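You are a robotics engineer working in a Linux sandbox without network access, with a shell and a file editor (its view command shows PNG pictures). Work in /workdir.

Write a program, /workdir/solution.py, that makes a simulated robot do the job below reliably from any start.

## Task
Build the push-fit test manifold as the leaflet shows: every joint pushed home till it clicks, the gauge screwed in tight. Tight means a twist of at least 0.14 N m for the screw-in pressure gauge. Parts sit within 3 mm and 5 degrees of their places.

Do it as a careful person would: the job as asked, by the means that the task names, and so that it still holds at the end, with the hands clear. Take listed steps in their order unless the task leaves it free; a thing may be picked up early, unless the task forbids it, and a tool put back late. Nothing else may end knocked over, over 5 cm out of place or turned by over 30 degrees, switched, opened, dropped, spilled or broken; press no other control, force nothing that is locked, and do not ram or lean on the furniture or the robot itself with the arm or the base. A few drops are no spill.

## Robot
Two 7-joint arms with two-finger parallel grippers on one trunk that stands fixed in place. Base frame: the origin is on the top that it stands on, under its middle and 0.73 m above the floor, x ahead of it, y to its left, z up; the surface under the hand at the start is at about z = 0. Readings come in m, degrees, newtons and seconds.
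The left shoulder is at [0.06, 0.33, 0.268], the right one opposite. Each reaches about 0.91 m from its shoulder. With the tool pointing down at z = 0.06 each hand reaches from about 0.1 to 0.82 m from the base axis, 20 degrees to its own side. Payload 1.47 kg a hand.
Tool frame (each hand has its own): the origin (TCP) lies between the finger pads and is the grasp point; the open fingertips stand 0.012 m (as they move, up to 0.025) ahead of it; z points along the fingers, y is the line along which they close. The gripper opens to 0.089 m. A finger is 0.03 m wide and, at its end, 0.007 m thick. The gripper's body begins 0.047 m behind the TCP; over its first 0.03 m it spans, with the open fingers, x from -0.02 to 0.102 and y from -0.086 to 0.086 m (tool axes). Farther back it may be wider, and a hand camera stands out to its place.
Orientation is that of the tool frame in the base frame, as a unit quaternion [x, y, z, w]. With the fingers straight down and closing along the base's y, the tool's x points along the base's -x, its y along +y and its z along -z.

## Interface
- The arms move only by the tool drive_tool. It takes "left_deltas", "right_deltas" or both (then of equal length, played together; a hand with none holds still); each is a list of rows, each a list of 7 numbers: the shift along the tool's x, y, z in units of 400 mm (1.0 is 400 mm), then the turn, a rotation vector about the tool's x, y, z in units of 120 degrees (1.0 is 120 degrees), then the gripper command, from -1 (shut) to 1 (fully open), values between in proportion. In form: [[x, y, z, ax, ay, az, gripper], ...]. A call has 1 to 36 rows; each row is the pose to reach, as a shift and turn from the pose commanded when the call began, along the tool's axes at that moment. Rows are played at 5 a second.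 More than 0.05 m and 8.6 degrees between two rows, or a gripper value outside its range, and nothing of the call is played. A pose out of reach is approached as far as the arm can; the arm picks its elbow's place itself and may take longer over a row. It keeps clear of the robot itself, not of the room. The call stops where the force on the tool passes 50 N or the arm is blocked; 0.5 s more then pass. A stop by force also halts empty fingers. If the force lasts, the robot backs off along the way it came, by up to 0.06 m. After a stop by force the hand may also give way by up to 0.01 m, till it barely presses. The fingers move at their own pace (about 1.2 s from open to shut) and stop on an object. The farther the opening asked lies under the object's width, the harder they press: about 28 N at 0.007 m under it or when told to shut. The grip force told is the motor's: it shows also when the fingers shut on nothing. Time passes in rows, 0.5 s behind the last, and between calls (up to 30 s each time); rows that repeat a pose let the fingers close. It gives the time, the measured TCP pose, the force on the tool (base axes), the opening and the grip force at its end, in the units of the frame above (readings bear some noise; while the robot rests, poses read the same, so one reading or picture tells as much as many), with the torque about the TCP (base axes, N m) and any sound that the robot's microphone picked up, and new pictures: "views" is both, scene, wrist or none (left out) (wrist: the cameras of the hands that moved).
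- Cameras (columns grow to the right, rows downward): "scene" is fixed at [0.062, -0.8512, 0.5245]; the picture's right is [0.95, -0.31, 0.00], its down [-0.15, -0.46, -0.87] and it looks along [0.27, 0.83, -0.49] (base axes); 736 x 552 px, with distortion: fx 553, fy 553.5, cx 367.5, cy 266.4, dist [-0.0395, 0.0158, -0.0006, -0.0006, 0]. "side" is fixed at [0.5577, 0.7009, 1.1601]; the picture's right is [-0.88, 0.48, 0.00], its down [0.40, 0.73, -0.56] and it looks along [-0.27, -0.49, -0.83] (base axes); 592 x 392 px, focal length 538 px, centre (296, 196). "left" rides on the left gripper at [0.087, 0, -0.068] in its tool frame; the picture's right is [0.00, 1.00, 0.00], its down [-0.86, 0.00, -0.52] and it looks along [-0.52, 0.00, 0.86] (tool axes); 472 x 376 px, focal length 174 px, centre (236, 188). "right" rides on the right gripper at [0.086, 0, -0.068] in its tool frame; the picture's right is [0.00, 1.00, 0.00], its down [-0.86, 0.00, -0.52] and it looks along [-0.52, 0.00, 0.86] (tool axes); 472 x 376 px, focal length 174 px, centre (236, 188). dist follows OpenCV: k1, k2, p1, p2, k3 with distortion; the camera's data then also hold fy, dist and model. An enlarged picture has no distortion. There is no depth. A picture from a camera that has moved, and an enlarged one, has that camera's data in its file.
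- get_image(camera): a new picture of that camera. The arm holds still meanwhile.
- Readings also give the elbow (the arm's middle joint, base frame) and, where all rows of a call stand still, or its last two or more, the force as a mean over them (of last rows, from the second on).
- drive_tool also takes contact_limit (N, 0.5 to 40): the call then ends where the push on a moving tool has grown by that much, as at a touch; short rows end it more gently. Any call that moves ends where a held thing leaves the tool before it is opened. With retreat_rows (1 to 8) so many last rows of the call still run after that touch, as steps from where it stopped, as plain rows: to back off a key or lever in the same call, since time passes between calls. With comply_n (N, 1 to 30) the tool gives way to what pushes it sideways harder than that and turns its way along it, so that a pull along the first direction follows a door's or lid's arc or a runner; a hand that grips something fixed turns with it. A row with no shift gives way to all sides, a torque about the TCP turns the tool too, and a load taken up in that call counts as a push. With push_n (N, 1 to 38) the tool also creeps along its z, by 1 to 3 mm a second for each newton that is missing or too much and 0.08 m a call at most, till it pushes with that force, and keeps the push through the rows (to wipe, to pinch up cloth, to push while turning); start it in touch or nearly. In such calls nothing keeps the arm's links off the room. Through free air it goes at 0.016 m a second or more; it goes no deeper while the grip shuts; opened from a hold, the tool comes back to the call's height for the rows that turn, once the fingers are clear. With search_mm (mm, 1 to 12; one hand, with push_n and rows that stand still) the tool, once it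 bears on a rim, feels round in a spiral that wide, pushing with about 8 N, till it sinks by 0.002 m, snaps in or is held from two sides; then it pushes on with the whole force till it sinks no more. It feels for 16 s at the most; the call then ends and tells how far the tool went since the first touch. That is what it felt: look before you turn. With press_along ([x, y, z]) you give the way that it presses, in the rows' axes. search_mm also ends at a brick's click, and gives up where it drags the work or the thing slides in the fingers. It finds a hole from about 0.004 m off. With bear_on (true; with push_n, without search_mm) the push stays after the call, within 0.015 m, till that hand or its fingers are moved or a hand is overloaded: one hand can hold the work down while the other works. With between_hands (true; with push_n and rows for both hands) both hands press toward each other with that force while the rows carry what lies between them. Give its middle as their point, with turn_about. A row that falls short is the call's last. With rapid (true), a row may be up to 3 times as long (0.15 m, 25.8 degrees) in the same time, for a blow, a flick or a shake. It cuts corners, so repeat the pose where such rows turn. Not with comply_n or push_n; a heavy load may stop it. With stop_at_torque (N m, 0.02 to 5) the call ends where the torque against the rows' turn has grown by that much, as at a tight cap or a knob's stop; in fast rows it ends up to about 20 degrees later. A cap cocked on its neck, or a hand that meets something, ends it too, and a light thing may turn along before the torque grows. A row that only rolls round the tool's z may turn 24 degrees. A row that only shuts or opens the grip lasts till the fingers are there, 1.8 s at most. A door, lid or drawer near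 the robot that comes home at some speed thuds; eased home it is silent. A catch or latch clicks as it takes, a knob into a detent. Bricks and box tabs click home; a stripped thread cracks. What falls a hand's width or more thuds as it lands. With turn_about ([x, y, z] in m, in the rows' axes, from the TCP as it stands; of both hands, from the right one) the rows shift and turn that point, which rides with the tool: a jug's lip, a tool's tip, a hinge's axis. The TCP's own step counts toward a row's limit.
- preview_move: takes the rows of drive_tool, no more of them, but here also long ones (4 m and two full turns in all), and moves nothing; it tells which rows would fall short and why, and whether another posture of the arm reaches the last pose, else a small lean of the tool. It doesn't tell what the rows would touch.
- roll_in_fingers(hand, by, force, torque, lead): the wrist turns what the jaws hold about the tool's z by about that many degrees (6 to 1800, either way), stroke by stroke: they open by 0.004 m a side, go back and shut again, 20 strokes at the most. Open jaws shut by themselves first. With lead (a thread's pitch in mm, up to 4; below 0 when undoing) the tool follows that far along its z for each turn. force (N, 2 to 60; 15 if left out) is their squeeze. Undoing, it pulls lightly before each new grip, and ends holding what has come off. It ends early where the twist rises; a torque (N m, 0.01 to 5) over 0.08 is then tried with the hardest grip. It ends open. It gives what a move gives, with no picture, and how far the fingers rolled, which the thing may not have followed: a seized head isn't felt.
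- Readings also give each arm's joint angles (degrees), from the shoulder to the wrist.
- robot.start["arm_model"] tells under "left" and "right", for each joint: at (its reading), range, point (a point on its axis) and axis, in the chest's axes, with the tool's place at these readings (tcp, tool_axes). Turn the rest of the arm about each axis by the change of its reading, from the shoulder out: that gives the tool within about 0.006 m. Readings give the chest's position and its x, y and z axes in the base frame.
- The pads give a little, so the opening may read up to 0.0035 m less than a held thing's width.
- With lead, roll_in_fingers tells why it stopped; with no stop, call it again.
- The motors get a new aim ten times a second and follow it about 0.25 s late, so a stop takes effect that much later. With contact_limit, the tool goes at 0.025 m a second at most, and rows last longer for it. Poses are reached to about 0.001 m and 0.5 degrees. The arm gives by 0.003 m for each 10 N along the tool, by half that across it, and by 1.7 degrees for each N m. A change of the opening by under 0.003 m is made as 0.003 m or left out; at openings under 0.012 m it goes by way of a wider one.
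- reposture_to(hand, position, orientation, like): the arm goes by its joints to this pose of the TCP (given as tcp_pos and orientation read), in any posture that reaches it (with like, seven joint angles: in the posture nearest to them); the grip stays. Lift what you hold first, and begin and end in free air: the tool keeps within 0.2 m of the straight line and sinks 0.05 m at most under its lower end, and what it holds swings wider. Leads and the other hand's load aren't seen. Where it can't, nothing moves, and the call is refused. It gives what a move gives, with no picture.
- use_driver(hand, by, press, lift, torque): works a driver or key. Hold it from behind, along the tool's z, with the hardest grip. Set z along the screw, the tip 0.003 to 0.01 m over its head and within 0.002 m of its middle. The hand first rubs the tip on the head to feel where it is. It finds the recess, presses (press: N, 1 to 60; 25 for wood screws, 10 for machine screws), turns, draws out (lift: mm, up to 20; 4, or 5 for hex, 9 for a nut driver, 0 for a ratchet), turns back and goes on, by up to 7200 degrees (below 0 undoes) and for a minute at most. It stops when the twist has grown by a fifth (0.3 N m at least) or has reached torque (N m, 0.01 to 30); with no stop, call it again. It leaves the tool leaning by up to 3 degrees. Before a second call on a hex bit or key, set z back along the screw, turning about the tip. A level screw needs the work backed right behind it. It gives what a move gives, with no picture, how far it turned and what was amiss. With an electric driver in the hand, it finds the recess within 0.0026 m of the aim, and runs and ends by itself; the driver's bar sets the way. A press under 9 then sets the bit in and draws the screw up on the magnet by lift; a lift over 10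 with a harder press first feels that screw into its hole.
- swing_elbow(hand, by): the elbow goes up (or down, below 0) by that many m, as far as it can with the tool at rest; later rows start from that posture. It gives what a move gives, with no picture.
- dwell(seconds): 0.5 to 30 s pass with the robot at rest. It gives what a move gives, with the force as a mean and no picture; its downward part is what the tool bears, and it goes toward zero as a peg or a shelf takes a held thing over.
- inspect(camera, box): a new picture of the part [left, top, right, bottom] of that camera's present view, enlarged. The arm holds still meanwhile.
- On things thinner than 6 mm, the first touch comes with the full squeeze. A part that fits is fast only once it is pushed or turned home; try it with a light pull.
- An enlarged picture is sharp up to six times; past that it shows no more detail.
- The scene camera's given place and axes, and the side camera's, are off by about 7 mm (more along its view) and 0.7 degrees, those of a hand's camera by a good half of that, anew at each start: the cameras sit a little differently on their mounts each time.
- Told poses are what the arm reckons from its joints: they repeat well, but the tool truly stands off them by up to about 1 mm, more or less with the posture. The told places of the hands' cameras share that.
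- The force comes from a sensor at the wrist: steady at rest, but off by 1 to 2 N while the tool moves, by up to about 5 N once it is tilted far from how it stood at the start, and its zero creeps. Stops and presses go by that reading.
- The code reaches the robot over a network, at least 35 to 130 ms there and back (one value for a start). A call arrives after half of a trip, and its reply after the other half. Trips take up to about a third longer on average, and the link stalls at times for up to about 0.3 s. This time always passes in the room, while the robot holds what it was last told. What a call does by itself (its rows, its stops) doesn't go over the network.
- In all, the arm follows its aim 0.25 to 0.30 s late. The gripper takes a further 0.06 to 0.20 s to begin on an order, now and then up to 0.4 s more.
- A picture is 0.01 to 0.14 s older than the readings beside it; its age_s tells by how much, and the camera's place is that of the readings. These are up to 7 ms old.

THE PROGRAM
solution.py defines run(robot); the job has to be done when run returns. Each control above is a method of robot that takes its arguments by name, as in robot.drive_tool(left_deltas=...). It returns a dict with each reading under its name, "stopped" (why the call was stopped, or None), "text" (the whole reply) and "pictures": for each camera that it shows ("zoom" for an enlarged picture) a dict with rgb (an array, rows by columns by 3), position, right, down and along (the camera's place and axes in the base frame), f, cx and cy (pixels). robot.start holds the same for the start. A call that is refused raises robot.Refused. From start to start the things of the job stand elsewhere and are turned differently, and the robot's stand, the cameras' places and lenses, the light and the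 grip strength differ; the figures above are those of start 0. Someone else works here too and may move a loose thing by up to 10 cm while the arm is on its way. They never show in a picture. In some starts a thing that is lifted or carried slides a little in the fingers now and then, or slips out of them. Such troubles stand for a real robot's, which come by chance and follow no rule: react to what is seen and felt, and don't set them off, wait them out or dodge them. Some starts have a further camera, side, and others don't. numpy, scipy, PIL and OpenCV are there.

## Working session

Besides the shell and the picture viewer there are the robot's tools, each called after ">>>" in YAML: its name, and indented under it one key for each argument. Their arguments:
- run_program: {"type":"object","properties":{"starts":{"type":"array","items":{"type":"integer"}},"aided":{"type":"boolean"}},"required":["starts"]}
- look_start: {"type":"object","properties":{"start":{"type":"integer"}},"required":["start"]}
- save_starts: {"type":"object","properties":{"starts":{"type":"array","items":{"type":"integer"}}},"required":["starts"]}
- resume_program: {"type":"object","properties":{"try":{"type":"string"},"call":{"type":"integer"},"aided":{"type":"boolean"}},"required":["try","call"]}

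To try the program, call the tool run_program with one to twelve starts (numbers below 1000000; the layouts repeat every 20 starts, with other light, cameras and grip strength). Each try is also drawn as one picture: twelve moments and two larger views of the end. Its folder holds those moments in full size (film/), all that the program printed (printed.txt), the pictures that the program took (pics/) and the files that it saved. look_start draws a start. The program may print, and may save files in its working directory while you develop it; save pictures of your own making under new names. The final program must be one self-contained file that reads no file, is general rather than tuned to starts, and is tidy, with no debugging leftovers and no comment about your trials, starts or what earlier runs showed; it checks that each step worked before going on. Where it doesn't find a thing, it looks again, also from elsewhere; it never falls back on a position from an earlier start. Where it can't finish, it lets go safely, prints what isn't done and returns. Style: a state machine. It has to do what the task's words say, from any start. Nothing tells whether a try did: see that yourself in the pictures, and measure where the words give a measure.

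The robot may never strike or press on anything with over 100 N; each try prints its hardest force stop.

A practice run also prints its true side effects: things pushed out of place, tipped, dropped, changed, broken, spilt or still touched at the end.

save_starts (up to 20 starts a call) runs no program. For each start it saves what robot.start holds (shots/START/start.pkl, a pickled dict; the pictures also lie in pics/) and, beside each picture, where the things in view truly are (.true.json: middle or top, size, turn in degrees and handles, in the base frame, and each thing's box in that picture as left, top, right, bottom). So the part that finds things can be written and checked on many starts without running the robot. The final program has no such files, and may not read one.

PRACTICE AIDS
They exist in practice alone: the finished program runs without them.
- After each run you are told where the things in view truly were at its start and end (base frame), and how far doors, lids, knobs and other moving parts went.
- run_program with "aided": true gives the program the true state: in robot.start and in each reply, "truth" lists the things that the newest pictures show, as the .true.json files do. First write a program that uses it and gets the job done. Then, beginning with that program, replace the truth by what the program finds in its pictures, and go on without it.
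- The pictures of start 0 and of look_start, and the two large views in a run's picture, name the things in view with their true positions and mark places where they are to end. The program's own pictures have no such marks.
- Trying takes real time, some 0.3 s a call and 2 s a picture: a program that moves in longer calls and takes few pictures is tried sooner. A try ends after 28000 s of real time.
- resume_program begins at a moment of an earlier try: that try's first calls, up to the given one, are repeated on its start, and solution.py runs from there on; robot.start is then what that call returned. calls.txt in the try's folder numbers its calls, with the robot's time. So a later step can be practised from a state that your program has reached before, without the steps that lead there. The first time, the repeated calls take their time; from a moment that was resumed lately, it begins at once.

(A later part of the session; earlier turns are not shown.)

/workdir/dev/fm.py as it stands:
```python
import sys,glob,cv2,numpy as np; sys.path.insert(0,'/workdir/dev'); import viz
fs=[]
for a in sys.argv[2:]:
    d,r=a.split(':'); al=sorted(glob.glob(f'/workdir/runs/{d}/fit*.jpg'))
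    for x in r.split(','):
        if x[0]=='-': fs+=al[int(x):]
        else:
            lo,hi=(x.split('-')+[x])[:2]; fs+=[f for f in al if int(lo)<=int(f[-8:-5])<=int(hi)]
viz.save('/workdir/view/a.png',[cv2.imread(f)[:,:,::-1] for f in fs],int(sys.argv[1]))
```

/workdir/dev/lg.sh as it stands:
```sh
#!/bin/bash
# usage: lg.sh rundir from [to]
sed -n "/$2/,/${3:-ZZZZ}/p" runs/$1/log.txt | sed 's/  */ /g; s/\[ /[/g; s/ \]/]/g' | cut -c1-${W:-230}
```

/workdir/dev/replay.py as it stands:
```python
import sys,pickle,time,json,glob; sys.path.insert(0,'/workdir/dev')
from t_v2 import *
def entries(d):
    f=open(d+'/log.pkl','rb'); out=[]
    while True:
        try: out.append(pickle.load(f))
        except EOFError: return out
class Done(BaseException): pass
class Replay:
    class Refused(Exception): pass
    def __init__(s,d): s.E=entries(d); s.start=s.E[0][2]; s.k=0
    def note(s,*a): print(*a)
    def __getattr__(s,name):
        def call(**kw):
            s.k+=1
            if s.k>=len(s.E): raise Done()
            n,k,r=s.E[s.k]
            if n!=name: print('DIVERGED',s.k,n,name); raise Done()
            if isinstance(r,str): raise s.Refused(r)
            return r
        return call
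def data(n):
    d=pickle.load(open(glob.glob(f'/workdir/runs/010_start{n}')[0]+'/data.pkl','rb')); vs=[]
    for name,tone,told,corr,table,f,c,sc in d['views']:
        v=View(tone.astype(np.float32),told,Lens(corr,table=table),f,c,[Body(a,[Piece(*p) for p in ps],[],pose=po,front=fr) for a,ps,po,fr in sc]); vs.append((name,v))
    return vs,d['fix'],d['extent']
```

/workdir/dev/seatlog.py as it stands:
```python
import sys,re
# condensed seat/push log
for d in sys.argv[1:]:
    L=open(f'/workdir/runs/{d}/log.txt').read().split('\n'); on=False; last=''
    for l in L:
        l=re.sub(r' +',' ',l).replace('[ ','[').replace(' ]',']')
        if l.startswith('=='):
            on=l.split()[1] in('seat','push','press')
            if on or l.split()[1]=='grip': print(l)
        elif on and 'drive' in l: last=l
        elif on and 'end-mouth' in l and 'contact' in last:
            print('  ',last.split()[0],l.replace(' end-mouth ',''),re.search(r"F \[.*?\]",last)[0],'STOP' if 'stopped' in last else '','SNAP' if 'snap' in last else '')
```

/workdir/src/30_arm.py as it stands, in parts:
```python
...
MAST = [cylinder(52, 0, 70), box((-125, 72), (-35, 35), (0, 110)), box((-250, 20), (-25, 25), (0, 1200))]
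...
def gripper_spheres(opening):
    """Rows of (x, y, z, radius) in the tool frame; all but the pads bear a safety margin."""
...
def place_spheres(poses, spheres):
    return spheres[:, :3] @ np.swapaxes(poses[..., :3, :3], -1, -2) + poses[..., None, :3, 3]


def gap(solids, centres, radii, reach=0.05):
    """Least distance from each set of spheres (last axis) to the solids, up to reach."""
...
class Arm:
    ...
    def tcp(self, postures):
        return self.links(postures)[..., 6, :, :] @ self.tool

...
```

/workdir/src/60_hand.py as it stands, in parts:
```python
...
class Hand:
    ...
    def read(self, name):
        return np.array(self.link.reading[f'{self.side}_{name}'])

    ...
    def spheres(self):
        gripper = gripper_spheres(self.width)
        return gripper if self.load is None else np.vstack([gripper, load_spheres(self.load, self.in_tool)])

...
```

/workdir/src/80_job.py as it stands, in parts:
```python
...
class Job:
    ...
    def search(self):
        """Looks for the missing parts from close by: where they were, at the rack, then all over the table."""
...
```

>>> run_program:
  starts: [60,62,64,69,70]

```text
start 60: the program ran to its end; ended at 99 s after 44 calls; force stops 0; side effects: none; picture: runs/017_start60/film.png
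truly, at the start (base frame, m): red-taped copper pipe middle [0.345, 0.385, 0.07], turned -90.0 degrees; blue-taped copper pipe middle [0.345, 0.325, 0.043], turned -90.0 degrees; green-taped copper pipe middle [0.265, 0.385, 0.055], turned -90.0 degrees; push-fit gauge fitting middle [0.376, -0.017, 0.013], turned -160.0 degrees; screw-in pressure gauge middle [0.425, -0.101, 0.022], turned -178.0 degrees; push-fit relief valve middle [0.221, -0.437, 0.012], turned -83.0 degrees; push-fit shut-off valve middle [0.388, -0.221, 0.016], turned 93.0 degrees; yellow-taped copper pipe middle [0.384, 0.142, 0.008], turned -45.0 degrees; push-fit stop end middle [0.091, -0.231, 0.016], turned -59.0 degrees; leaflet middle [0.551, 0.174, 0.133], turned -84.0 degrees
truly, at the end (base frame, m): red-taped copper pipe middle [0.345, 0.385, 0.07], turned -90.0 degrees; blue-taped copper pipe middle [0.345, 0.325, 0.043], turned -90.0 degrees; green-taped copper pipe middle [0.265, 0.385, 0.055], turned -90.0 degrees; push-fit gauge fitting middle [0.376, -0.017, 0.013], turned -160.0 degrees; screw-in pressure gauge middle [0.425, -0.101, 0.022], turned -178.0 degrees; push-fit relief valve middle [0.221, -0.437, 0.012], turned -83.0 degrees; push-fit shut-off valve middle [0.388, -0.221, 0.016], turned 93.0 degrees; yellow-taped copper pipe middle [0.384, 0.142, 0.008], turned -45.0 degrees; push-fit stop end middle [0.091, -0.231, 0.016], turned -59.0 degrees; leaflet middle [0.551, 0.174, 0.133], turned -84.0 degrees
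grip: the red pipe has moved
clock 98.5 cpu 44

start 62: the program ran to its end; ended at 562 s after 316 calls; force stops 0; side effects: none; picture: runs/017_start62/film.png
truly, at the start (base frame, m): red-taped copper pipe middle [0.345, 0.335, 0.07], turned -90.0 degrees; blue-taped copper pipe middle [0.345, 0.275, 0.043], turned -90.0 degrees; green-taped copper pipe middle [0.265, 0.335, 0.055], turned -90.0 degrees; push-fit gauge fitting middle [0.353, -0.096, 0.013], turned 163.0 degrees; screw-in pressure gauge middle [0.369, -0.359, 0.027], turned 166.0 degrees; push-fit relief valve middle [0.425, -0.417, 0.012], turned 54.0 degrees; push-fit shut-off valve middle [0.376, 0.026, 0.011], turned -177.0 degrees; yellow-taped copper pipe middle [0.183, 0.168, 0.008], turned 142.0 degrees; push-fit stop end middle [0.174, -0.248, 0.016], turned -56.0 degrees; leaflet middle [0.57, 0.015, 0.133], turned -89.0 degrees
truly, at the end (base frame, m): red-taped copper pipe middle [0.265, 0.0, 0.117], turned -31.0 degrees; blue-taped copper pipe middle [0.265, 0.095, 0.09], turned -45.0 degrees; green-taped copper pipe middle [0.265, -0.095, 0.102], turned -34.0 degrees; push-fit gauge fitting middle [0.265, 0.0, 0.183], turned 63.0 degrees; screw-in pressure gauge middle [0.265, 0.0, 0.215], turned -105.0 degrees; push-fit relief valve middle [0.265, -0.095, 0.167], turned -167.0 degrees; push-fit shut-off valve middle [0.262, 0.091, 0.144], turned -48.0 degrees; yellow-taped copper pipe middle [0.266, 0.095, 0.191], turned -14.0 degrees; push-fit stop end middle [0.174, -0.248, 0.016], turned -56.0 degrees; leaflet middle [0.57, 0.015, 0.133], turned -89.0 degrees
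yellow pipe NO CLICK
approach: no way to get the hand there
clock 562.0 cpu 91

start 64: the program ran to its end; ended at 235 s after 142 calls; force stops 0; side effects: none; picture: runs/017_start64/film.png
truly, at the start (base frame, m): red-taped copper pipe middle [0.295, 0.335, 0.07], turned -90.0 degrees; blue-taped copper pipe middle [0.295, 0.275, 0.043], turned -90.0 degrees; green-taped copper pipe middle [0.215, 0.335, 0.055], turned -90.0 degrees; push-fit gauge fitting middle [0.2, -0.415, 0.018], turned 69.0 degrees; screw-in pressure gauge middle [0.38, -0.278, 0.022], turned -77.0 degrees; push-fit relief valve middle [0.4, -0.385, 0.012], turned -72.0 degrees; push-fit shut-off valve middle [0.3, 0.111, 0.011], turned 35.0 degrees; yellow-taped copper pipe middle [0.445, 0.281, 0.008], turned -149.0 degrees; push-fit stop end middle [0.124, -0.07, 0.016], turned 111.0 degrees; leaflet middle [0.518, 0.003, 0.133], turned -90.0 degrees
truly, at the end (base frame, m): red-taped copper pipe middle [0.215, 0.0, 0.117], turned -32.0 degrees; blue-taped copper pipe middle [0.215, 0.095, 0.09], turned -45.0 degrees; green-taped copper pipe middle [0.215, -0.095, 0.102], turned -20.0 degrees; push-fit gauge fitting middle [0.2, -0.415, 0.018], turned 69.0 degrees; screw-in pressure gauge middle [0.38, -0.278, 0.022], turned -77.0 degrees; push-fit relief valve middle [0.4, -0.385, 0.012], turned -72.0 degrees; push-fit shut-off valve middle [0.3, 0.111, 0.011], turned 35.0 degrees; yellow-taped copper pipe middle [0.445, 0.281, 0.008], turned -149.0 degrees; push-fit stop end middle [0.124, -0.07, 0.016], turned 111.0 degrees
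approach: no way to get the hand there
clock 235.2 cpu 62

start 69: the program ran to its end; ended at 257 s after 156 calls; force stops 0; side effects: none; picture: runs/017_start69/film.png
truly, at the start (base frame, m): red-taped copper pipe middle [0.395, 0.335, 0.07], turned -90.0 degrees; blue-taped copper pipe middle [0.395, 0.275, 0.043], turned -90.0 degrees; green-taped copper pipe middle [0.315, 0.335, 0.055], turned -90.0 degrees; push-fit gauge fitting middle [0.154, -0.234, 0.013], turned -41.0 degrees; screw-in pressure gauge middle [0.167, -0.343, 0.022], turned 169.0 degrees; push-fit relief valve middle [0.457, -0.266, 0.015], turned 12.0 degrees; push-fit shut-off valve middle [0.482, -0.198, 0.011], turned -40.0 degrees; yellow-taped copper pipe middle [0.435, 0.41, 0.008], turned 119.0 degrees; push-fit stop end middle [0.157, -0.064, 0.016], turned 12.0 degrees; leaflet middle [0.583, 0.094, 0.133], turned -85.0 degrees
truly, at the end (base frame, m): red-taped copper pipe middle [0.315, 0.0, 0.117], turned 167.0 degrees; blue-taped copper pipe middle [0.315, 0.095, 0.09], turned -35.0 degrees; green-taped copper pipe middle [0.315, -0.095, 0.102], turned 148.0 degrees; push-fit gauge fitting middle [0.154, -0.234, 0.013], turned -41.0 degrees; screw-in pressure gauge middle [0.167, -0.343, 0.022], turned 169.0 degrees; push-fit relief valve middle [0.457, -0.266, 0.015], turned 12.0 degrees; push-fit shut-off valve middle [0.482, -0.198, 0.011], turned -40.0 degrees; yellow-taped copper pipe middle [0.435, 0.41, 0.008], turned 119.0 degrees; push-fit stop end middle [0.157, -0.064, 0.016], turned 12.0 degrees
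approach: the gauge fitting does not keep its place
clock 256.7 cpu 63

start 70: the program ran to its end; ended at 306 s after 183 calls; force stops 0; side effects: none; picture: runs/017_start70/film.png
truly, at the start (base frame, m): red-taped copper pipe middle [0.395, 0.435, 0.07], turned -90.0 degrees; blue-taped copper pipe middle [0.395, 0.375, 0.043], turned -90.0 degrees; green-taped copper pipe middle [0.315, 0.435, 0.055], turned -90.0 degrees; push-fit gauge fitting middle [0.486, -0.173, 0.013], turned 118.0 degrees; screw-in pressure gauge middle [0.216, -0.097, 0.022], turned 29.0 degrees; push-fit relief valve middle [0.569, -0.244, 0.012], turned -109.0 degrees; push-fit shut-off valve middle [0.363, -0.359, 0.014], turned -30.0 degrees; yellow-taped copper pipe middle [0.214, 0.415, 0.008], turned 153.0 degrees; push-fit stop end middle [0.342, -0.229, 0.021], turned -101.0 degrees; leaflet middle [0.565, 0.209, 0.133], turned -79.0 degrees
truly, at the end (base frame, m): red-taped copper pipe middle [0.315, 0.1, 0.117], turned 179.0 degrees; blue-taped copper pipe middle [0.315, 0.195, 0.09], turned -166.0 degrees; green-taped copper pipe middle [0.315, 0.005, 0.102], turned -86.0 degrees; push-fit gauge fitting middle [0.315, 0.1, 0.183], turned -12.0 degrees; screw-in pressure gauge middle [0.231, -0.026, 0.022], turned -54.0 degrees; push-fit relief valve middle [0.569, -0.244, 0.012], turned -109.0 degrees; push-fit shut-off valve middle [0.363, -0.359, 0.014], turned -30.0 degrees; yellow-taped copper pipe middle [0.214, 0.415, 0.008], turned 153.0 degrees; push-fit stop end middle [0.342, -0.229, 0.021], turned -101.0 degrees
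grip: the gauge is no longer where it was
clock 305.4 cpu 71
```

```bash
cd /workdir; W=330 dev/lg.sh 017_start62 '== align gauge call' '== next_step' | head -40; python dev/seatlog.py 017_start62; python - <<'E'
import sys; sys.path.insert(0,'dev')
from replay import *
for n,k,r in entries('runs/017_start62'):
    if n=='roll_in_fingers': print(r['text'][:100],'...',r['text'][-700:]); print(r.keys())
E
```

```text
== align gauge call 191
 in_tool [-0. -0.1 37.] [0.013 -0.001 -1.]
 fit 43 gauge support 0.57 moved [-0.9 0.7 1.1] [0.3 0.1 0.] at [263.7 0.2 217.9] lean 0.3
 fit 43 gauge fitting support 0.75 moved [0.3 0.2 -0.4] [0. 0. 0.] at [264.6 -0.2 161.6] lean 0.0
 in_tool [-0. -0.1 37.] [0.013 -0.001 -1.]
 fit 43 gauge support 0.56 moved [-0.9 0.7 1.1] [0.3 0.1 0.] at [263.7 0.2 217.9] lean 0.3
 fit 43 gauge fitting support 0.68 moved [0.3 0.2 -0.4] [0. 0. 0.] at [264.6 -0.2 161.6] lean 0.0
194 drive r 2 t 305.3 [264.5 -0.4 247.2] F [0.3 0.1 -0.1] T [-0.01 0.06 0.] w 0.0496 27.3 
 end-mouth [-0.5 0.2 7.5] aimed [0. 0. 8.] lean 0.1
 in_tool [-0.3 -0.1 36.5] [0.01 -0.003 -1.]
 fit 44 gauge support 0.58 moved [0.1 -0.3 0.6] [0.2 -0. -0.3] at [264.3 -0.3 210.7] lean 0.2
 fit 44 gauge fitting support 0.74 moved [0.3 -0.2 -0.5] [0. 0. 0.] at [264.7 -0.6 161.5] lean 0.0
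 in_tool [-0.3 -0.1 36.5] [0.01 -0.003 -1.]
 fit 44 gauge support 0.59 moved [0.1 -0.3 0.6] [0.2 -0. -0.3] at [264.3 -0.3 210.7] lean 0.2
 fit 44 gauge fitting support 0.66 moved [0.3 -0.2 -0.5] [0. 0. 0.] at [264.7 -0.6 161.5] lean 0.0
== seat gauge call 196
197 drive r 2 t 307.2 [264.7 -0.2 242.3] F [0.2 0.1 0.1] T [-0.01 0.04 0.] w 0.0496 27.5 
 end-mouth [-0.2 0.5 3.3] aimed [0. 0. 3.] lean 0.2
198 drive r 10 {'contact_limit': 9} t 309.9 [265. -0.7 235.6] F [-0.6 -1. 4.4] T [-0.15 0.08 -0.03] w 0.0499 27.2 
 end-mouth [0.1 -0.2 -3.4] aimed [0. 0. -6.] lean 0.1
== screw gauge call 198
199 roll_ r 0 {'by': 1800, 'lead': 1.5, 'torque': 0.2, 'force': 25} t 380.2 [264.4 -0.6 232.3] F [0.4 -0.1 0.6] T [0.01 0.04 0.] w 0.0735 0.0 ['fingers rolled: 1110.0', 'strokes: 7']
200 drive r 1 t 381.6 [264.3 -0.6 232.3] F [0.4 0. 0.7] T [0. 0.05 0.] w 0.0698 0.1 
201 drive r 2 t 382.7 [264.8 -1.2 282.5] F [0.3 0. 0.6] T [0. 0.03 0.] w 0.0698 0.0 
== next_step gauge call 201
== grip red pipe call 41 pitch -15 [-6. 0. 99.] cost 1.05 right
== seat red pipe call 59
   61 [-0.1 0.2 -9.3] aimed [0. 0. -9.] lean 0.0 F [0.3 -0.1 0.6]  
== push red pipe call 61
   62 [-0. 0.3 -16.6] aimed [0. 0. -16.] lean 0.0 F [0.3 -0.1 0.6]  
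== grip blue pipe call 74 pitch 0 [-0. 0. 51.] cost 0.34 right
== seat blue pipe call 95
   97 [-0.2 0. -8.8] aimed [0. 0. -9.] lean 0.2 F [0.5 0.1 0.1]  
== push blue pipe call 97
   98 [-0.4 0.1 -15.9] aimed [0. 0. -16.] lean 0.1 F [0.3 -0.2 0.5]  
== grip green pipe call 110 pitch -15 [-6. 0. 68.] cost 0.82 right
== seat green pipe call 129
   131 [-0.1 0.3 -8.9] aimed [0. 0. -9.] lean 0.3 F [0.6 0. 0.4]  
== push green pipe call 131
   132 [-0. 0.2 -16.3] aimed [0. 0. -16.] lean 0.3 F [0.4 0. 0.3]  
== grip gauge fitting call 144 pitch -90 [-13. 0. 10.] cost 0.85 left
== seat gauge fitting call 163
   165 [0.2 0.1 -8.9] aimed [0. -0. -9.] lean 0.3 F [-0.3 0.8 0.4]  
== push gauge fitting call 165
   166 [0.1 -0. -16.2] aimed [0. -0. -16.] lean 0.3 F [-0.1 0.5 0.4]  
== grip gauge call 177 pitch 0 [-0. 0. 36.] cost 1.04 right
== seat gauge call 196
   198 [0.1 -0.2 -3.4] aimed [0. 0. -6.] lean 0.1 F [-0.6 -1. 4.4]  
== grip relief valve call 207 pitch -45 [-17. 0. 19.] cost 0.80 right
== seat relief valve call 226
   228 [-0.3 0.4 -7.4] aimed [0. 0. -9.] lean 0.4 F [-0.1 0.2 5.3]  
== push relief valve call 228
   229 [-0.4 0.6 -14.3] aimed [0. 0. -16.] lean 0.4 F [-0.8 0.1 7.4]  
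== grip shut-off valve call 240 pitch -45 [-13. 0. 9.] cost 0.10 right
== seat shut-off valve call 259
   261 [-0.3 0.5 -7.] aimed [0. 0. -9.] lean 0.2 F [-0.2 -0.6 4.7]  
== push shut-off valve call 261
   262 [-0.5 0.6 -13.7] aimed [0. 0. -16.] lean 0.2 F [-0.4 -1.2 5.9]  
== grip yellow pipe call 277 pitch -60 [-23. 0. 49.] cost 0.48 right
== seat yellow pipe call 296
   298 [0.1 0.1 -9.1] aimed [-0. 0. -9.] lean 0.1 F [0.6 -0.2 1.5]  
== push yellow pipe call 298
   299 [0.1 0.3 -15.8] aimed [-0. 0. -16.] lean 0.1 F [0.6 -0.1 1.6]  
clock: 380.2
left_tcp_pos: [0.3771, 0.0808, 0.2938]
left_orientation: [0.804, 0.261, -0.507, 0.165]
 ... mean force: [0.29, 0.53, 0.34]
left_wrist_torque: [-0.01, -0.02, 0.04]
left_width: 0.0384
left_finger_force: 0.0
left_joint angles: [7.3, 13.0, 4.5, 105.0, 44.3, 109.2, 44.2]
left_elbow: [0.1761, 0.3111, 0.542]
right_tcp_pos: [0.2644, -0.0006, 0.2323]
right_orientation: [-0.613, 0.79, -0.003, 0.004]
right_contact_force: [0.4, -0.1, 0.6]
right_mean force: [0.44, 0.1, 0.71]
right_wrist_torque: [0.01, 0.04, 0.0]
right_width: 0.0735
right_finger_force: 0.0
right_joint angles: [9.0, -23.1, 44.3, 132.3, 17.1, 65.2, 148.1]
right_elbow: [-0.0249, -0.3061, 0.552]
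chest position: [0.0001, -0.0001, 0.2679]
chest axes: [[1.0, 0.0, 0.0], [0.0, 1.0, 0.0], [0.0, 0.0, 1.0]]
fingers rolled: 1110.0
strokes: 7
dict_keys(['stopped', 'text', 'clock', 'left_tcp_pos', 'left_orientation', 'left_contact_force', 'left_mean force', 'left_wrist_torque', 'left_width', 'left_finger_force', 'left_joint angles', 'left_elbow', 'right_tcp_pos', 'right_orientation', 'right_contact_force', 'right_mean force', 'right_wrist_torque', 'right_width', 'right_finger_force', 'right_joint angles', 'right_elbow', 'chest position', 'chest axes', 'fingers rolled', 'strokes', 'pictures'])
```

```bash
cd /workdir && cat > dev/seatlog.py <<'E'
import sys,re
# condensed push log: depth/force per step
for d in sys.argv[1:]:
    L=open(f'/workdir/runs/{d}/log.txt').read().split('\n'); on=False; last=''; row=''
    for l in L:
        l=re.sub(r' +',' ',l).replace('[ ','[').replace(' ]',']')
        if l.startswith('=='):
            s=l.split()[1]; on=s in('seat','push','press')
            if s=='grip':
                if row: print(row)
                w=l.split(' call ')[0][8:]; row=f"{w[:12]:12} p{l.split('pitch ')[1].split()[0]}{l.split()[-1][0]}"
            elif on: row+=f' |{s[:2]}{l.split()[-1]}'
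        elif on and 'drive' in l: last=l
        elif on and 'end-mouth' in l:
            e=[float(x) for x in re.search(r"\[(.*?)\]",l)[1].split()]; F=[float(x) for x in re.search(r"F \[(.*?)\]",last)[1].split()]
            if e[2]<1: row+=f" {e[2]:.0f}:{F[2]:.0f}"+(f'(lat {e[0]},{e[1]} F{F[0]:.0f},{F[1]:.0f})' if max(abs(F[0]),abs(F[1]))>5 or max(abs(e[0]),abs(e[1]))>1.5 else '')+('S' if 'stopped' in last else '')+('*' if 'snap' in last else '')
    print(row)
E
python dev/seatlog.py 017_start62 017_start64 017_start69 017_start70; W=200 dev/lg.sh 017_start62 '== push yellow' | grep -v end-mouth | tail -22
```

```text
red pipe     p-15r |se59 -9:1 |pu61 -17:1 -18:12 -18:16 -19:21(lat 0.4,1.0 F-6,-5)*
blue pipe    p0r |se95 -9:0 |pu97 -16:0 -18:11 -18:14(lat -0.1,0.6 F-3,-5) -19:18(lat -0.1,0.3 F-3,-7)*
green pipe   p-15r |se129 -9:0 |pu131 -16:0 -18:14 -19:16*
gauge fittin p-90l |se163 -9:0 |pu165 -16:0 -20:10 -20:19(lat 0.1,-0.2 F-2,5) -21:22(lat 0.3,-0.1 F-2,6)*
gauge        p0r |se196 -3:4
relief valve p-45r |se226 -7:5 |pu228 -14:7 -20:11*
shut-off val p-45r |se259 -7:5 |pu261 -14:6 -16:16 -17:20(lat -0.4,0.5 F-3,-6) -21:17(lat -0.4,0.7 F-3,-6)*
yellow pipe  p-60r |se296 -9:2 |pu298 -16:2 -21:5 -21:10 -21:14 -21:20 -23:20 -24:22
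red pipe     p-15r |se59 -9:-0 |pu61 -16:-0 -18:11 -18:16 -19:18(lat 0.7,0.4 F-3,-5)*
blue pipe    p0r |se93 -9:-0 |pu95 -16:0 -18:11(lat 0.0,0.4 F-2,-6) -18:14(lat 0.0,0.3 F-1,-6) -19:19(lat 0.2,-0.1 F-2,-8)*
green pipe   p-15r |se130 -9:-0 |pu132 -16:-1 -18:14 -18:19(lat 0.3,0.0 F-4,-6) -19:25(lat 0.5,0.3 F-5,-8)*
red pipe     p0l |se62 -9:-0 |pu64 -16:-0 -18:8 -19:13 -19:16 -20:18*
blue pipe    p0r |se97 -9:-0 |pu99 -16:0 -18:9 -18:13 -18:16 -19:21(lat 0.5,0.3 F-5,-7)*
green pipe   p15r |se133 -9:0 |pu135 -16:-0 -18:12 -18:17(lat 0.3,0.1 F-5,-6) -19:23(lat 0.3,-0.1 F-7,-9)*
red pipe     p0l |se56 -9:0 |pu58 -16:0 -18:9 -19:13 -20:17(lat 0.2,-1.0 F-5,3)*
blue pipe    p-15l |se87 -2:1S -0:1S -1:1S -9:2 |pu95 -14:3 -17:15(lat -1.1,1.0 F-6,-1) -20:18(lat -1.3,1.2 F-9,-2) -20:25(lat -1.4,1.2 F-11,1) -22:26(lat -0.6,0.7 F-11,-0)*
green pipe   p-15l |se127 -9:0 |pu129 -16:0 -18:12 -18:17(lat 0.3,-0.2 F-6,5) -19:22(lat 0.1,-0.3 F-8,5)*
gauge fittin p-45r |se163 -9:-0 |pu165 -16:-0 -19:6 -20:12 -20:16(lat -0.2,0.2 F-4,-6) -20:22(lat -0.2,0.1 F-3,-7) -20:26(lat -0.2,0.3 F-4,-8) -20:29(lat -0.3,-0.0 F-3,-8)*
gauge        p0l
300 drive r 4 t 542.4 [289.2 88.5 208.6] F [0.6 -0.6 4.8] T [-0.08 -0.13 0.03] w 0.0149 28.2 
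301 drive r 2 t 543.5 [289.5 88.3 208.5] F [0.4 -0.6 10.5] T [-0.05 0. 0.01] w 0.0149 28.2 
302 drive r 2 t 544.6 [289.3 88.5 208.4] F [1.3 -0.4 14.3] T [-0.01 0.08 0.01] w 0.0149 27.9 
303 drive r 2 t 545.6 [289.2 88.6 208.1] F [1.1 -0.2 20.1] T [0.04 0.25 0.01] w 0.0149 28.1 
304 drive r 2 t 546.8 [289.4 88.4 206.4] F [0.9 -0.1 20.3] T [0.05 0.28 0.] w 0.0149 27.7 
305 drive r 2 t 547.8 [289.4 88.2 205.] F [0.8 0.5 22.5] T [0.14 0.28 -0.05] w 0.0149 27.7 
== release yellow pipe call 305
306 drive r 3 t 549.1 [289.6 88.3 205.1] F [0.6 -0.1 2.5] T [-0.04 -0.14 -0.02] w 0.0149 28.1 
307 drive r 1 t 550.4 [289.6 88.3 205.] F [0.9 -0.4 1.7] T [-0.05 -0.16 -0.02] w 0.0267 0.0 
308 drive r 4 t 551.9 [332.9 76.4 226.4] F [0.9 -0.2 1.7] T [-0.06 -0.15 0.] w 0.0267 0.1 
== next_step yellow pipe call 308
== approach stop end call 308
309 drive l 1 t 554.4 [334.5 310.1 285.8] F [-0.2 0.4 0.6] T [0.04 -0.03 0.06] w 0.0465 0.1 
310 repos r 0 t 557.5 [219.7 -520.4 430.4] F [0.5 -0.1 1.1] T [-0.01 0.02 0.] w 0.0267 0.1 [-43 -30 0 109 -7 112 150] 
311 repos l 0 t 558.9 [413.9 275.8 390.6] F [0.6 0.4 0.3] T [-0.04 0.06 -0.04] w 0.0465 0.1 [-10 -18 -1 112 29 97 48] 
reposture_to REFUSED it found no way there; nothing moved
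313 repos l 0 t 560.7 [437.7 -5.2 288.2] F [0.4 0.5 0.3] T [-0.07 0.06 0.01] w 0.0465 0.1 [31 7 5 98 12 78 46] 
reposture_to REFUSED it found no way there; nothing moved
315 repos l 0 t 562.0 [344.8 -155.3 205.9] F [0. 0.1 0.2] T [-0.04 0.03 0.02] w 0.0465 0.1 [44 22 15 93 4 69 44] 
reposture_to REFUSED it found no way there; nothing moved
!! setback no way to get the hand there
== recover stop end call 316
```

```bash
cd /workdir && cat > dev/t24.py <<'E'
from replay import *
def selfgap(st,r,s,q,w):
    arms={k:Arm(st,k) for k in('left','right')}; o='left' if s=='right' else 'right'; a,b=arms[s],arms[o]
    g=gripper_spheres(w); hc=place_spheres(a.tcp(q),g); c,rad=a.spheres(q); A=np.vstack([hc,c]); RA=np.r_[g[:,3],rad]
    c2,r2=b.spheres(np.radians(r[o+'_joint angles'])); D=np.linalg.norm(A[:,None]-c2,axis=-1)-RA[:,None]-r2
    return 'othercol hand %.0f arm %.0f'%(gap(b.column,hc,g[:,3],.2)*1000,gap(b.column,c,rad,.2)*1000),'otherarm %.0f'%(D.min()*1000),'mast %.0f'%(gap(MAST,A,RA,.2)*1000),'owncol %.0f'%(gap(a.column,hc,g[:,3],.2)*1000),'own %.0f'%((np.linalg.norm(hc[:,None]-c[:7],axis=-1)-g[:,3:]-rad[:7]).min()*1000)
for d in sys.argv[1:]:
    E=entries(d); st=E[0][2]; last=st
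    for i,(n,k,r) in enumerate(E[1:],1):
        if isinstance(r,str):
            s=k['hand']; print(d[5:],i,s,np.round(k['position'],3),np.round(k['like']),'from',np.round(last[s+'_joint angles']),*selfgap(st,last,s,np.radians(k['like']),last[s+'_width']),r[:30])
        elif 'left_width' in r: last=r
E
python dev/t24.py runs/017* runs/015_start68 runs/015_start75 runs/015_start76; W=200 dev/lg.sh 017_start64 '== approach gauge f'; W=220 dev/lg.sh 017_start69 '== approach gauge f';  W=220 dev/lg.sh 017_start60 '== approach'
```

```text
017_start62 312 left [ 0.195 -0.254  0.127] [73. 37. -1. 81. 14. 71. 52.] from [-10. -18.  -1. 112.  29.  97.  48.] othercol hand 21 arm 45 otherarm 75 mast 47 owncol 200 own 137 it found no way there; nothing
017_start62 314 left [ 0.195 -0.254  0.127] [73. 37. -1. 81. 14. 71. 52.] from [31.  7.  5. 98. 12. 78. 46.] othercol hand 21 arm 45 otherarm 75 mast 47 owncol 200 own 137 it found no way there; nothing
017_start62 316 left [ 0.195 -0.254  0.127] [73. 37. -1. 81. 14. 71. 52.] from [44. 22. 15. 93.  4. 69. 44.] othercol hand 21 arm 45 otherarm 75 mast 47 owncol 200 own 137 it found no way there; nothing
015_start68 43 left [ 0.241 -0.249  0.144] [  67.   36.   -0.   80.   17.   71. -119.] from [  48.  -11.    3.  143.   16.   60. -138.] othercol hand 19 arm 96 otherarm 95 mast 69 owncol 200 own 137 it found no way there; nothing
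015_start68 45 left [ 0.241 -0.249  0.144] [  67.   36.   -0.   80.   17.   71. -119.] from [  53.   11.   10.  118.   10.   55. -127.] othercol hand 19 arm 96 otherarm 95 mast 69 owncol 200 own 137 it found no way there; nothing
015_start68 47 left [ 0.241 -0.249  0.144] [  67.   36.   -0.   80.   17.   71. -119.] from [  47.   24.   11.  100.   -5.   61. -133.] othercol hand 19 arm 96 otherarm 95 mast 69 owncol 200 own 137 it found no way there; nothing
015_start68 48 left [ 0.213 -0.201  0.144] [ 70.  14.  -0. 117.  21.  39. -65.] from [  47.   24.   11.  100.   -5.   61. -133.] othercol hand 18 arm 112 otherarm 97 mast 78 owncol 200 own 140 it found no way there; nothing
015_start68 50 left [ 0.213 -0.201  0.144] [ 70.  14.  -0. 117.  21.  39. -65.] from [  55.   12.    9.  111.   10.   44. -109.] othercol hand 18 arm 112 otherarm 97 mast 78 owncol 200 own 140 it found no way there; nothing
015_start68 52 left [ 0.213 -0.201  0.144] [ 70.  14.  -0. 117.  21.  39. -65.] from [ 52.  -1.   4. 126.  12.  44. -77.] othercol hand 18 arm 112 otherarm 97 mast 78 owncol 200 own 140 it found no way there; nothing
015_start68 53 left [ 0.205 -0.237  0.128] [  64.   27.    0.  102.   45.   57. -113.] from [ 52.  -1.   4. 126.  12.  44. -77.] othercol hand 23 arm 127 otherarm 99 mast 90 owncol 200 own 141 it found no way there; nothing
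015_start68 55 left [ 0.205 -0.237  0.128] [  64.   27.    0.  102.   45.   57. -113.] from [ 50.  14.   6. 118.  25.  36. -93.] othercol hand 23 arm 127 otherarm 99 mast 90 owncol 200 own 141 it found no way there; nothing
015_start68 57 left [ 0.205 -0.237  0.128] [  64.   27.    0.  102.   45.   57. -113.] from [  52.   21.    2.  119.   36.   35. -100.] othercol hand 23 arm 127 otherarm 99 mast 90 owncol 200 own 141 it found no way there; nothing
015_start68 58 left [ 0.208 -0.249  0.128] [  64.   43.    0.   75.   32.   82. -127.] from [  52.   21.    2.  119.   36.   35. -100.] othercol hand 23 arm 118 otherarm 99 mast 77 owncol 200 own 131 it found no way there; nothing
015_start68 60 left [ 0.208 -0.249  0.128] [  64.   43.    0.   75.   32.   82. -127.] from [ 53.  25.   2. 104.  28.  45. -97.] othercol hand 23 arm 118 otherarm 99 mast 77 owncol 200 own 131 it found no way there; nothing
015_start68 62 left [ 0.208 -0.249  0.128] [  64.   43.    0.   75.   32.   82. -127.] from [ 53.  20.   1. 100.  25.  53. -92.] othercol hand 23 arm 118 otherarm 99 mast 77 owncol 200 own 131 it found no way there; nothing
015_start75 54 left [ 0.228 -0.208  0.144] [ 67.  21.   0. 105.  21.  54. -96.] from [ 21. -11.  -0. 143.  -0.  48. -10.] othercol hand 21 arm 119 otherarm 98 mast 96 owncol 200 own 141 it found no way there; nothing
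015_start75 56 left [ 0.228 -0.208  0.144] [ 67.  21.   0. 105.  21.  54. -96.] from [ 47.   4.  -3. 129.  16.  54. -39.] othercol hand 21 arm 119 otherarm 98 mast 96 owncol 200 own 141 it found no way there; nothing
015_start75 58 left [ 0.228 -0.208  0.144] [ 67.  21.   0. 105.  21.  54. -96.] from [ 59.  18.   6. 117.  19.  53. -77.] othercol hand 21 arm 119 otherarm 98 mast 96 owncol 200 own 141 it found no way there; nothing
015_start75 59 left [ 0.236 -0.236  0.144] [  67.   33.    0.   85.   17.   69. -120.] from [ 59.  18.   6. 117.  19.  53. -77.] othercol hand 23 arm 99 otherarm 99 mast 72 owncol 200 own 137 it found no way there; nothing
015_start75 61 left [ 0.236 -0.236  0.144] [  67.   33.    0.   85.   17.   69. -120.] from [  48.   24.    2.  101.    8.   60. -102.] othercol hand 23 arm 99 otherarm 99 mast 72 owncol 200 own 137 it found no way there; nothing
015_start75 63 left [ 0.236 -0.236  0.144] [  67.   33.    0.   85.   17.   69. -120.] from [  47.   20.    3.   96.    7.   68. -100.] othercol hand 23 arm 99 otherarm 99 mast 72 owncol 200 own 137 it found no way there; nothing
015_start75 64 left [ 0.208 -0.188  0.144] [ 70.  12.   0. 120.  21.  38. -65.] from [  47.   20.    3.   96.    7.   68. -100.] othercol hand 22 arm 119 otherarm 100 mast 79 owncol 200 own 140 it found no way there; nothing
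015_start75 66 left [ 0.208 -0.188  0.144] [ 70.  12.   0. 120.  21.  38. -65.] from [ 64.  14. -12. 106.  26.  50. -78.] othercol hand 22 arm 119 otherarm 100 mast 79 owncol 200 own 140 it found no way there; nothing
015_start75 68 left [ 0.208 -0.188  0.144] [ 70.  12.   0. 120.  21.  38. -65.] from [ 62.   6.   2. 113.  18.  37. -64.] othercol hand 22 arm 119 otherarm 100 mast 79 owncol 200 own 140 it found no way there; nothing
015_start75 69 left [ 0.228 -0.208  0.144] [ 24.  30.  50. 106.  -8.  51. -76.] from [ 62.   6.   2. 113.  18.  37. -64.] othercol hand 21 arm 123 otherarm 98 mast 176 owncol 200 own 141 it found no way there; nothing
015_start75 71 left [ 0.228 -0.208  0.144] [ 24.  30.  50. 106.  -8.  51. -76.] from [ 35.  19.  26. 107.  12.  32. -82.] othercol hand 21 arm 123 otherarm 98 mast 176 owncol 200 own 141 it found no way there; nothing
015_start75 73 left [ 0.228 -0.208  0.144] [ 24.  30.  50. 106.  -8.  51. -76.] from [ 37.  22.  27. 100.  10.  30. -81.] othercol hand 21 arm 123 otherarm 98 mast 176 owncol 200 own 141 it found no way there; nothing
015_start76 42 right [0.133 0.16  0.21 ] [  75.    9.   -0.  109.   18.   67. -113.] from [  5. -22.   1. 115.  22.  94.  51.] othercol hand 23 arm 97 otherarm 52 mast 59 owncol 200 own 138 it found no way there; nothing
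015_start76 44 right [0.133 0.16  0.21 ] [  75.    9.   -0.  109.   18.   67. -113.] from [ 25.  -7. -13. 113.  19.  78.   3.] othercol hand 23 arm 97 otherarm 51 mast 59 owncol 200 own 138 it found no way there; nothing
015_start76 46 right [0.133 0.16  0.21 ] [  75.    9.   -0.  109.   18.   67. -113.] from [ 42.  -1.   4. 117.  17.  66. -53.] othercol hand 23 arm 97 otherarm 51 mast 59 owncol 200 own 138 it found no way there; nothing
== approach gauge fitting call 139
140 drive l 1 t 230.8 [43.4 95.2 319.6] F [-1.2 0.4 0.1] T [-0.04 -0.13 0.06] w 0.0462 0.0 
141 repos r 0 t 232.2 [382.4 -214.7 344.4] F [0. -0.1 -0.4] T [0. 0. 0.] w 0.0269 0.1 [25 -22 0 119 -8 88 34] 
142 repos r 0 t 235.2 [219.2 -519.8 429.8] F [-0.2 -0.2 -0.2] T [0.04 -0.02 -0.01] w 0.0265 0.0 [-43 -30 0 110 -7 112 150] 
!! setback no way to get the hand there
== recover gauge fitting call 142
== approach gauge fitting call 142
143 drive r 1 t 238.6 [310.3 -74.3 167.7] F [-0.3 -0.1 0.1] T [0.02 -0.02 0.03] w 0.0464 0.2 
144 repos l 0 t 240.8 [320.4 210.3 496.7] F [-0.1 -0.3 -0.2] T [0.05 -0.01 0.] w 0.0266 0.0 [-14 -35 17 101 19 108 122] 
145 repos l 0 t 243.0 [221. 518.9 430.6] F [0.1 0.2 -0.3] T [-0.04 0.04 0.02] w 0.0266 0.1 [-42 -30 0 109 -7 113 151] 
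146 repos r 0 t 244.4 [309.4 -73.9 227.6] F [0.1 -0.1 0.3] T [0.03 0.03 0.01] w 0.0464 0.1 [52 -14 1 131 -12 73 134] 
147 repos r 0 t 247.1 [519.7 -131.8 289.8] F [0. -0.3 -0.1] T [0.03 0.01 0.02] w 0.0464 0.1 [8 -11 -1 134 -106 -16 57] 
148 repos r 0 t 248.9 [185.1 -260.1 104.5] F [0.1 0. 0.] T [0.03 0. 0.05] w 0.0464 0.0 [-9 22 -5 144 -156 -63 5] 
149 drive r 1 t 249.8 [185. -260.1 104.5] F [-0.1 -0.1 0.1] T [0.04 -0.03 0.04] w 0.0464 0.1 
 fit 27 gauge fitting support 0.84 moved [-0.1 0.7 1.1] [7.2 -4.9 -1.1] at [139.3 -220.8 15.9] lean 95.0
 fit 28 gauge fitting support 0.84 moved [-0.6 0.2 1.2] [-4.1 6.7 -0.1] at [139.4 -220.9 14.6] lean 92.4
151 drive r 1 t 252.0 [190.8 -264.3 104.1] F [-0.4 -0.1 0.1] T [0.03 -0.06 0.02] w 0.0464 0.2 
 fit 29 gauge fitting support 0.84 moved [0.1 0.3 0.5] [-7.1 7. 1.3] at [139. -221. 16.4] lean 95.8
 fit 30 gauge fitting support 0.84 moved [-0.5 0.8 0.5] [-7.1 7. 1.3] at [139. -221. 16.4] lean 95.8
153 drive r 1 t 254.3 [190.8 -264.3 104.1] F [-0.4 -0.2 0.2] T [0.03 -0.06 0.01] w 0.0464 0.0 
 fit 31 gauge fitting support 0.83 moved [-0.4 0.2 -0.1] [43.4 -37.7 -5.4] at [139.1 -221.3 16.3] lean 95.0
 fit 32 gauge fitting support 0.84 moved [-0.6 0.2 -0.] [42.9 -37.3 -5.3] at [139.1 -221.3 16.4] lean 95.0
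155 drive r 1 t 256.7 [190.7 -264.2 104.] F [-0.4 -0.1 0.3] T [0.01 -0.08 0.01] w 0.0464 0.1 
 fit 33 gauge fitting support 0.84 moved [-0.9 0.3 0.5] [8.6 -6. -1.3] at [139.2 -220.9 16.8] lean 95.9
 fit 34 gauge fitting support 0.84 moved [-0.4 -0. 0.3] [9.3 -7.7 -1.4] at [139.3 -220.9 16.6] lean 95.1
!! setback the gauge fitting does not keep its place
== recover gauge fitting call 156
== approach red pipe call 38
39 drive r 1 t 93.5 [306.5 254.3 241.8] F [-0.1 -0.3 -0.3] T [0.05 -0.02 0.] w 0.0353 0.1 ['head pan, tilt: [-3.7, 64.7]']
40 repos r 0 t 95.2 [369. 349. 153.3] F [-0.1 -0.4 -0.1] T [0.04 -0.02 0.] w 0.0353 0.0 [59 52 -1 59 32 58 104] ['head pan, tilt: [-3.7, 64.7]']
41 drive r 1 t 96.1 [368.9 348.9 153.1] F [0.1 0.1 -0.5] T [0. 0.03 0.03] w 0.0353 0.0 ['head pan, tilt: [-3.7, 64.7]']
 fit 3 red pipe support 0.77 moved [-0. 0.6 -0.2] [0. -0.1 1.9] at [345.1 386.7 4.8] lean 0.2
 fit 4 red pipe support 0.77 moved [0.3 0.4 -0.2] [0. -0.1 1.8] at [345.1 386.7 4.8] lean 0.2
== grip red pipe call 42 pitch -30 [-10. 0. 56.] cost 1.11 right
43 drive r 5 t 98.5 [350.3 377.9 95.5] F [-0.2 -0.3 -0.5] T [0.06 -0.01 0.] w 0.0353 0.0 ['head pan, tilt: [-3.7, 64.7]']
 fit 5 red pipe support 0.67 moved [5.3 -8.8 0.7] [-0. -0. 0.6] at [348.3 381.5 5.5] lean 0.2
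 fit 6 red pipe support 0.67 moved [4.6 -7.5 0.7] [-0. -0. 0.6] at [348.4 381.5 5.5] lean 0.2
!! setback the red pipe has moved
== recover red pipe call 44
```

```bash
cd /workdir && cat > dev/t25.py <<'E'
from replay import *
rows=[]
for d in sys.argv[1:]:
    E=entries(d); st=E[0][2]; last=st; arms={k:Arm(st,k) for k in('left','right')}
    for i,(n,k,r) in enumerate(E[1:],1):
        if n=='reposture_to':
            s=k['hand']; o='left' if s=='right' else 'right'; a,b=arms[s],arms[o]; ok=not isinstance(r,str)
            q=np.radians(r[s+'_joint angles'] if ok else k['like']); g=gripper_spheres(last[s+'_width']); hc=place_spheres(a.tcp(q),g); c,rad=a.spheres(q); A=np.vstack([hc,c]); RA=np.r_[g[:,3],rad]
            c2,r2=b.spheres(np.radians(last[o+'_joint angles'])); g2=gripper_spheres(last[o+'_width']); c2=np.vstack([c2,place_spheres(b.tcp(np.radians(last[o+'_joint angles'])),g2)]); r2=np.r_[r2,g2[:,3]]
            D=np.linalg.norm(A[:,None]-c2,axis=-1)-RA[:,None]-r2; cs=[gap([x],A[:,None],RA[:,None],.2) for x in b.column]
            rows.append((ok,d[-10:],i,np.round([x.min()*1000 for x in cs]+[D.min()*1000,gap(MAST,A,RA,.2)*1000,gap(a.column,hc,g[:,3],.2)*1000]).astype(int).tolist(),np.round(np.r_[g,np.c_[c*0,rad]][cs[2].argmin()]*1000).astype(int).tolist(),round(np.abs(np.degrees(q)-k['like']).max())))
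        if not isinstance(r,str) and 'left_width' in r: last=r
for name,f in (('col',lambda r:min(r[3][:4])),('arm',lambda r:r[3][4]),('mast',lambda r:r[3][5]),('own',lambda r:r[3][6])):
    print(name); [print('  ',*r[1:]) for r in sorted([r for r in rows if r[0]],key=f)[:5]]
print('refused'); [print('  ',*r[1:]) for r in list({str(r[3]):r for r in rows if not r[0]}.values())[:12]]
print('like off',sorted([r[5] for r in rows if r[0]])[-12:])
E
python dev/t25.py runs/017* runs/01[45]* runs/012*; python dev/fm.py 2 017_start60:4,6
```

```text
col
   15_start71 50 [184, 74, 22, 193, 74, 39, 200] [94, 0, -82, 27] 1
   12_start46 97 [160, 85, 23, 161, 82, 40, 200] [-43, 0, -103, 29] 1
   14_start63 50 [138, 67, 24, 146, 82, 47, 200] [0, -78, -61, 11] 2
   15_start76 84 [200, 92, 24, 197, 102, 72, 200] [0, 77, -61, 11] 2
   14_start63 39 [159, 82, 25, 172, 114, 56, 200] [94, 0, -82, 27] 2
arm
   17_start64 87 [200, 200, 200, 200, 24, 200, 200] [-12, 48, 9, 4] 2
   17_start70 50 [200, 200, 200, 200, 25, 183, 200] [-12, 48, 8, 4] 1
   17_start62 190 [200, 200, 200, 200, 37, 200, 200] [-12, 23, 21, 4] 5
   15_start76 36 [200, 111, 41, 189, 45, 52, 200] [94, 0, -82, 27] 4
   15_start77 46 [173, 88, 44, 191, 48, 44, 200] [0, 78, -61, 11] 1
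mast
   15_start79 39 [200, 175, 130, 200, 126, 20, 200] [0, -77, -61, 11] 6
   14_start64 57 [200, 137, 93, 200, 120, 21, 200] [0, -77, -61, 11] 8
   17_start64 124 [200, 200, 200, 200, 180, 24, 52] [-12, 48, 9, 4] 3
   14_start63 43 [200, 148, 104, 200, 135, 27, 200] [0, -78, -61, 11] 5
   15_start71 54 [200, 144, 100, 200, 129, 27, 200] [0, -78, -61, 11] 6
own
   17_start69 148 [200, 200, 200, 200, 465, 200, 22] [-12, 27, 20, 4] 2
   17_start62 53 [200, 200, 200, 200, 182, 96, 26] [-12, 48, 9, 4] 0
   17_start64 53 [200, 200, 200, 200, 245, 192, 28] [-12, 48, 9, 4] 2
   17_start70 69 [200, 200, 200, 200, 422, 200, 48] [-12, 21, 21, 4] 0
   17_start62 220 [200, 200, 200, 200, 241, 151, 49] [-12, 23, 21, 4] 2
refused
   17_start62 316 [113, 68, 21, 118, 75, 47, 200] [-43, 0, -103, 29] 0
   14_start60 60 [125, 75, 24, 131, 99, 76, 200] [94, 0, -82, 27] 0
   14_start62 50 [167, 78, 22, 158, 64, 46, 200] [-43, 0, -103, 29] 0
   14_start62 55 [159, 83, 28, 156, 63, 45, 200] [-43, 0, -103, 29] 0
   15_start68 47 [162, 75, 19, 177, 95, 69, 200] [94, 0, -82, 27] 0
   15_start68 52 [166, 74, 18, 161, 97, 78, 200] [94, 0, -82, 27] 0
   15_start68 57 [149, 78, 23, 150, 99, 90, 200] [94, 0, -82, 27] 0
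   15_start68 62 [134, 79, 23, 142, 99, 77, 200] [94, 0, -82, 27] 0
   15_start75 58 [179, 77, 21, 189, 98, 96, 200] [94, 0, -82, 27] 0
   15_start75 63 [161, 79, 23, 173, 99, 72, 200] [94, 0, -82, 27] 0
   15_start75 68 [171, 77, 22, 167, 100, 79, 200] [94, 0, -82, 27] 0
   15_start75 73 [179, 77, 21, 189, 98, 176, 200] [94, 0, -82, 27] 0
like off [10, 11, 11, 12, 12, 12, 12, 12, 13, 14, 14, 19]
```

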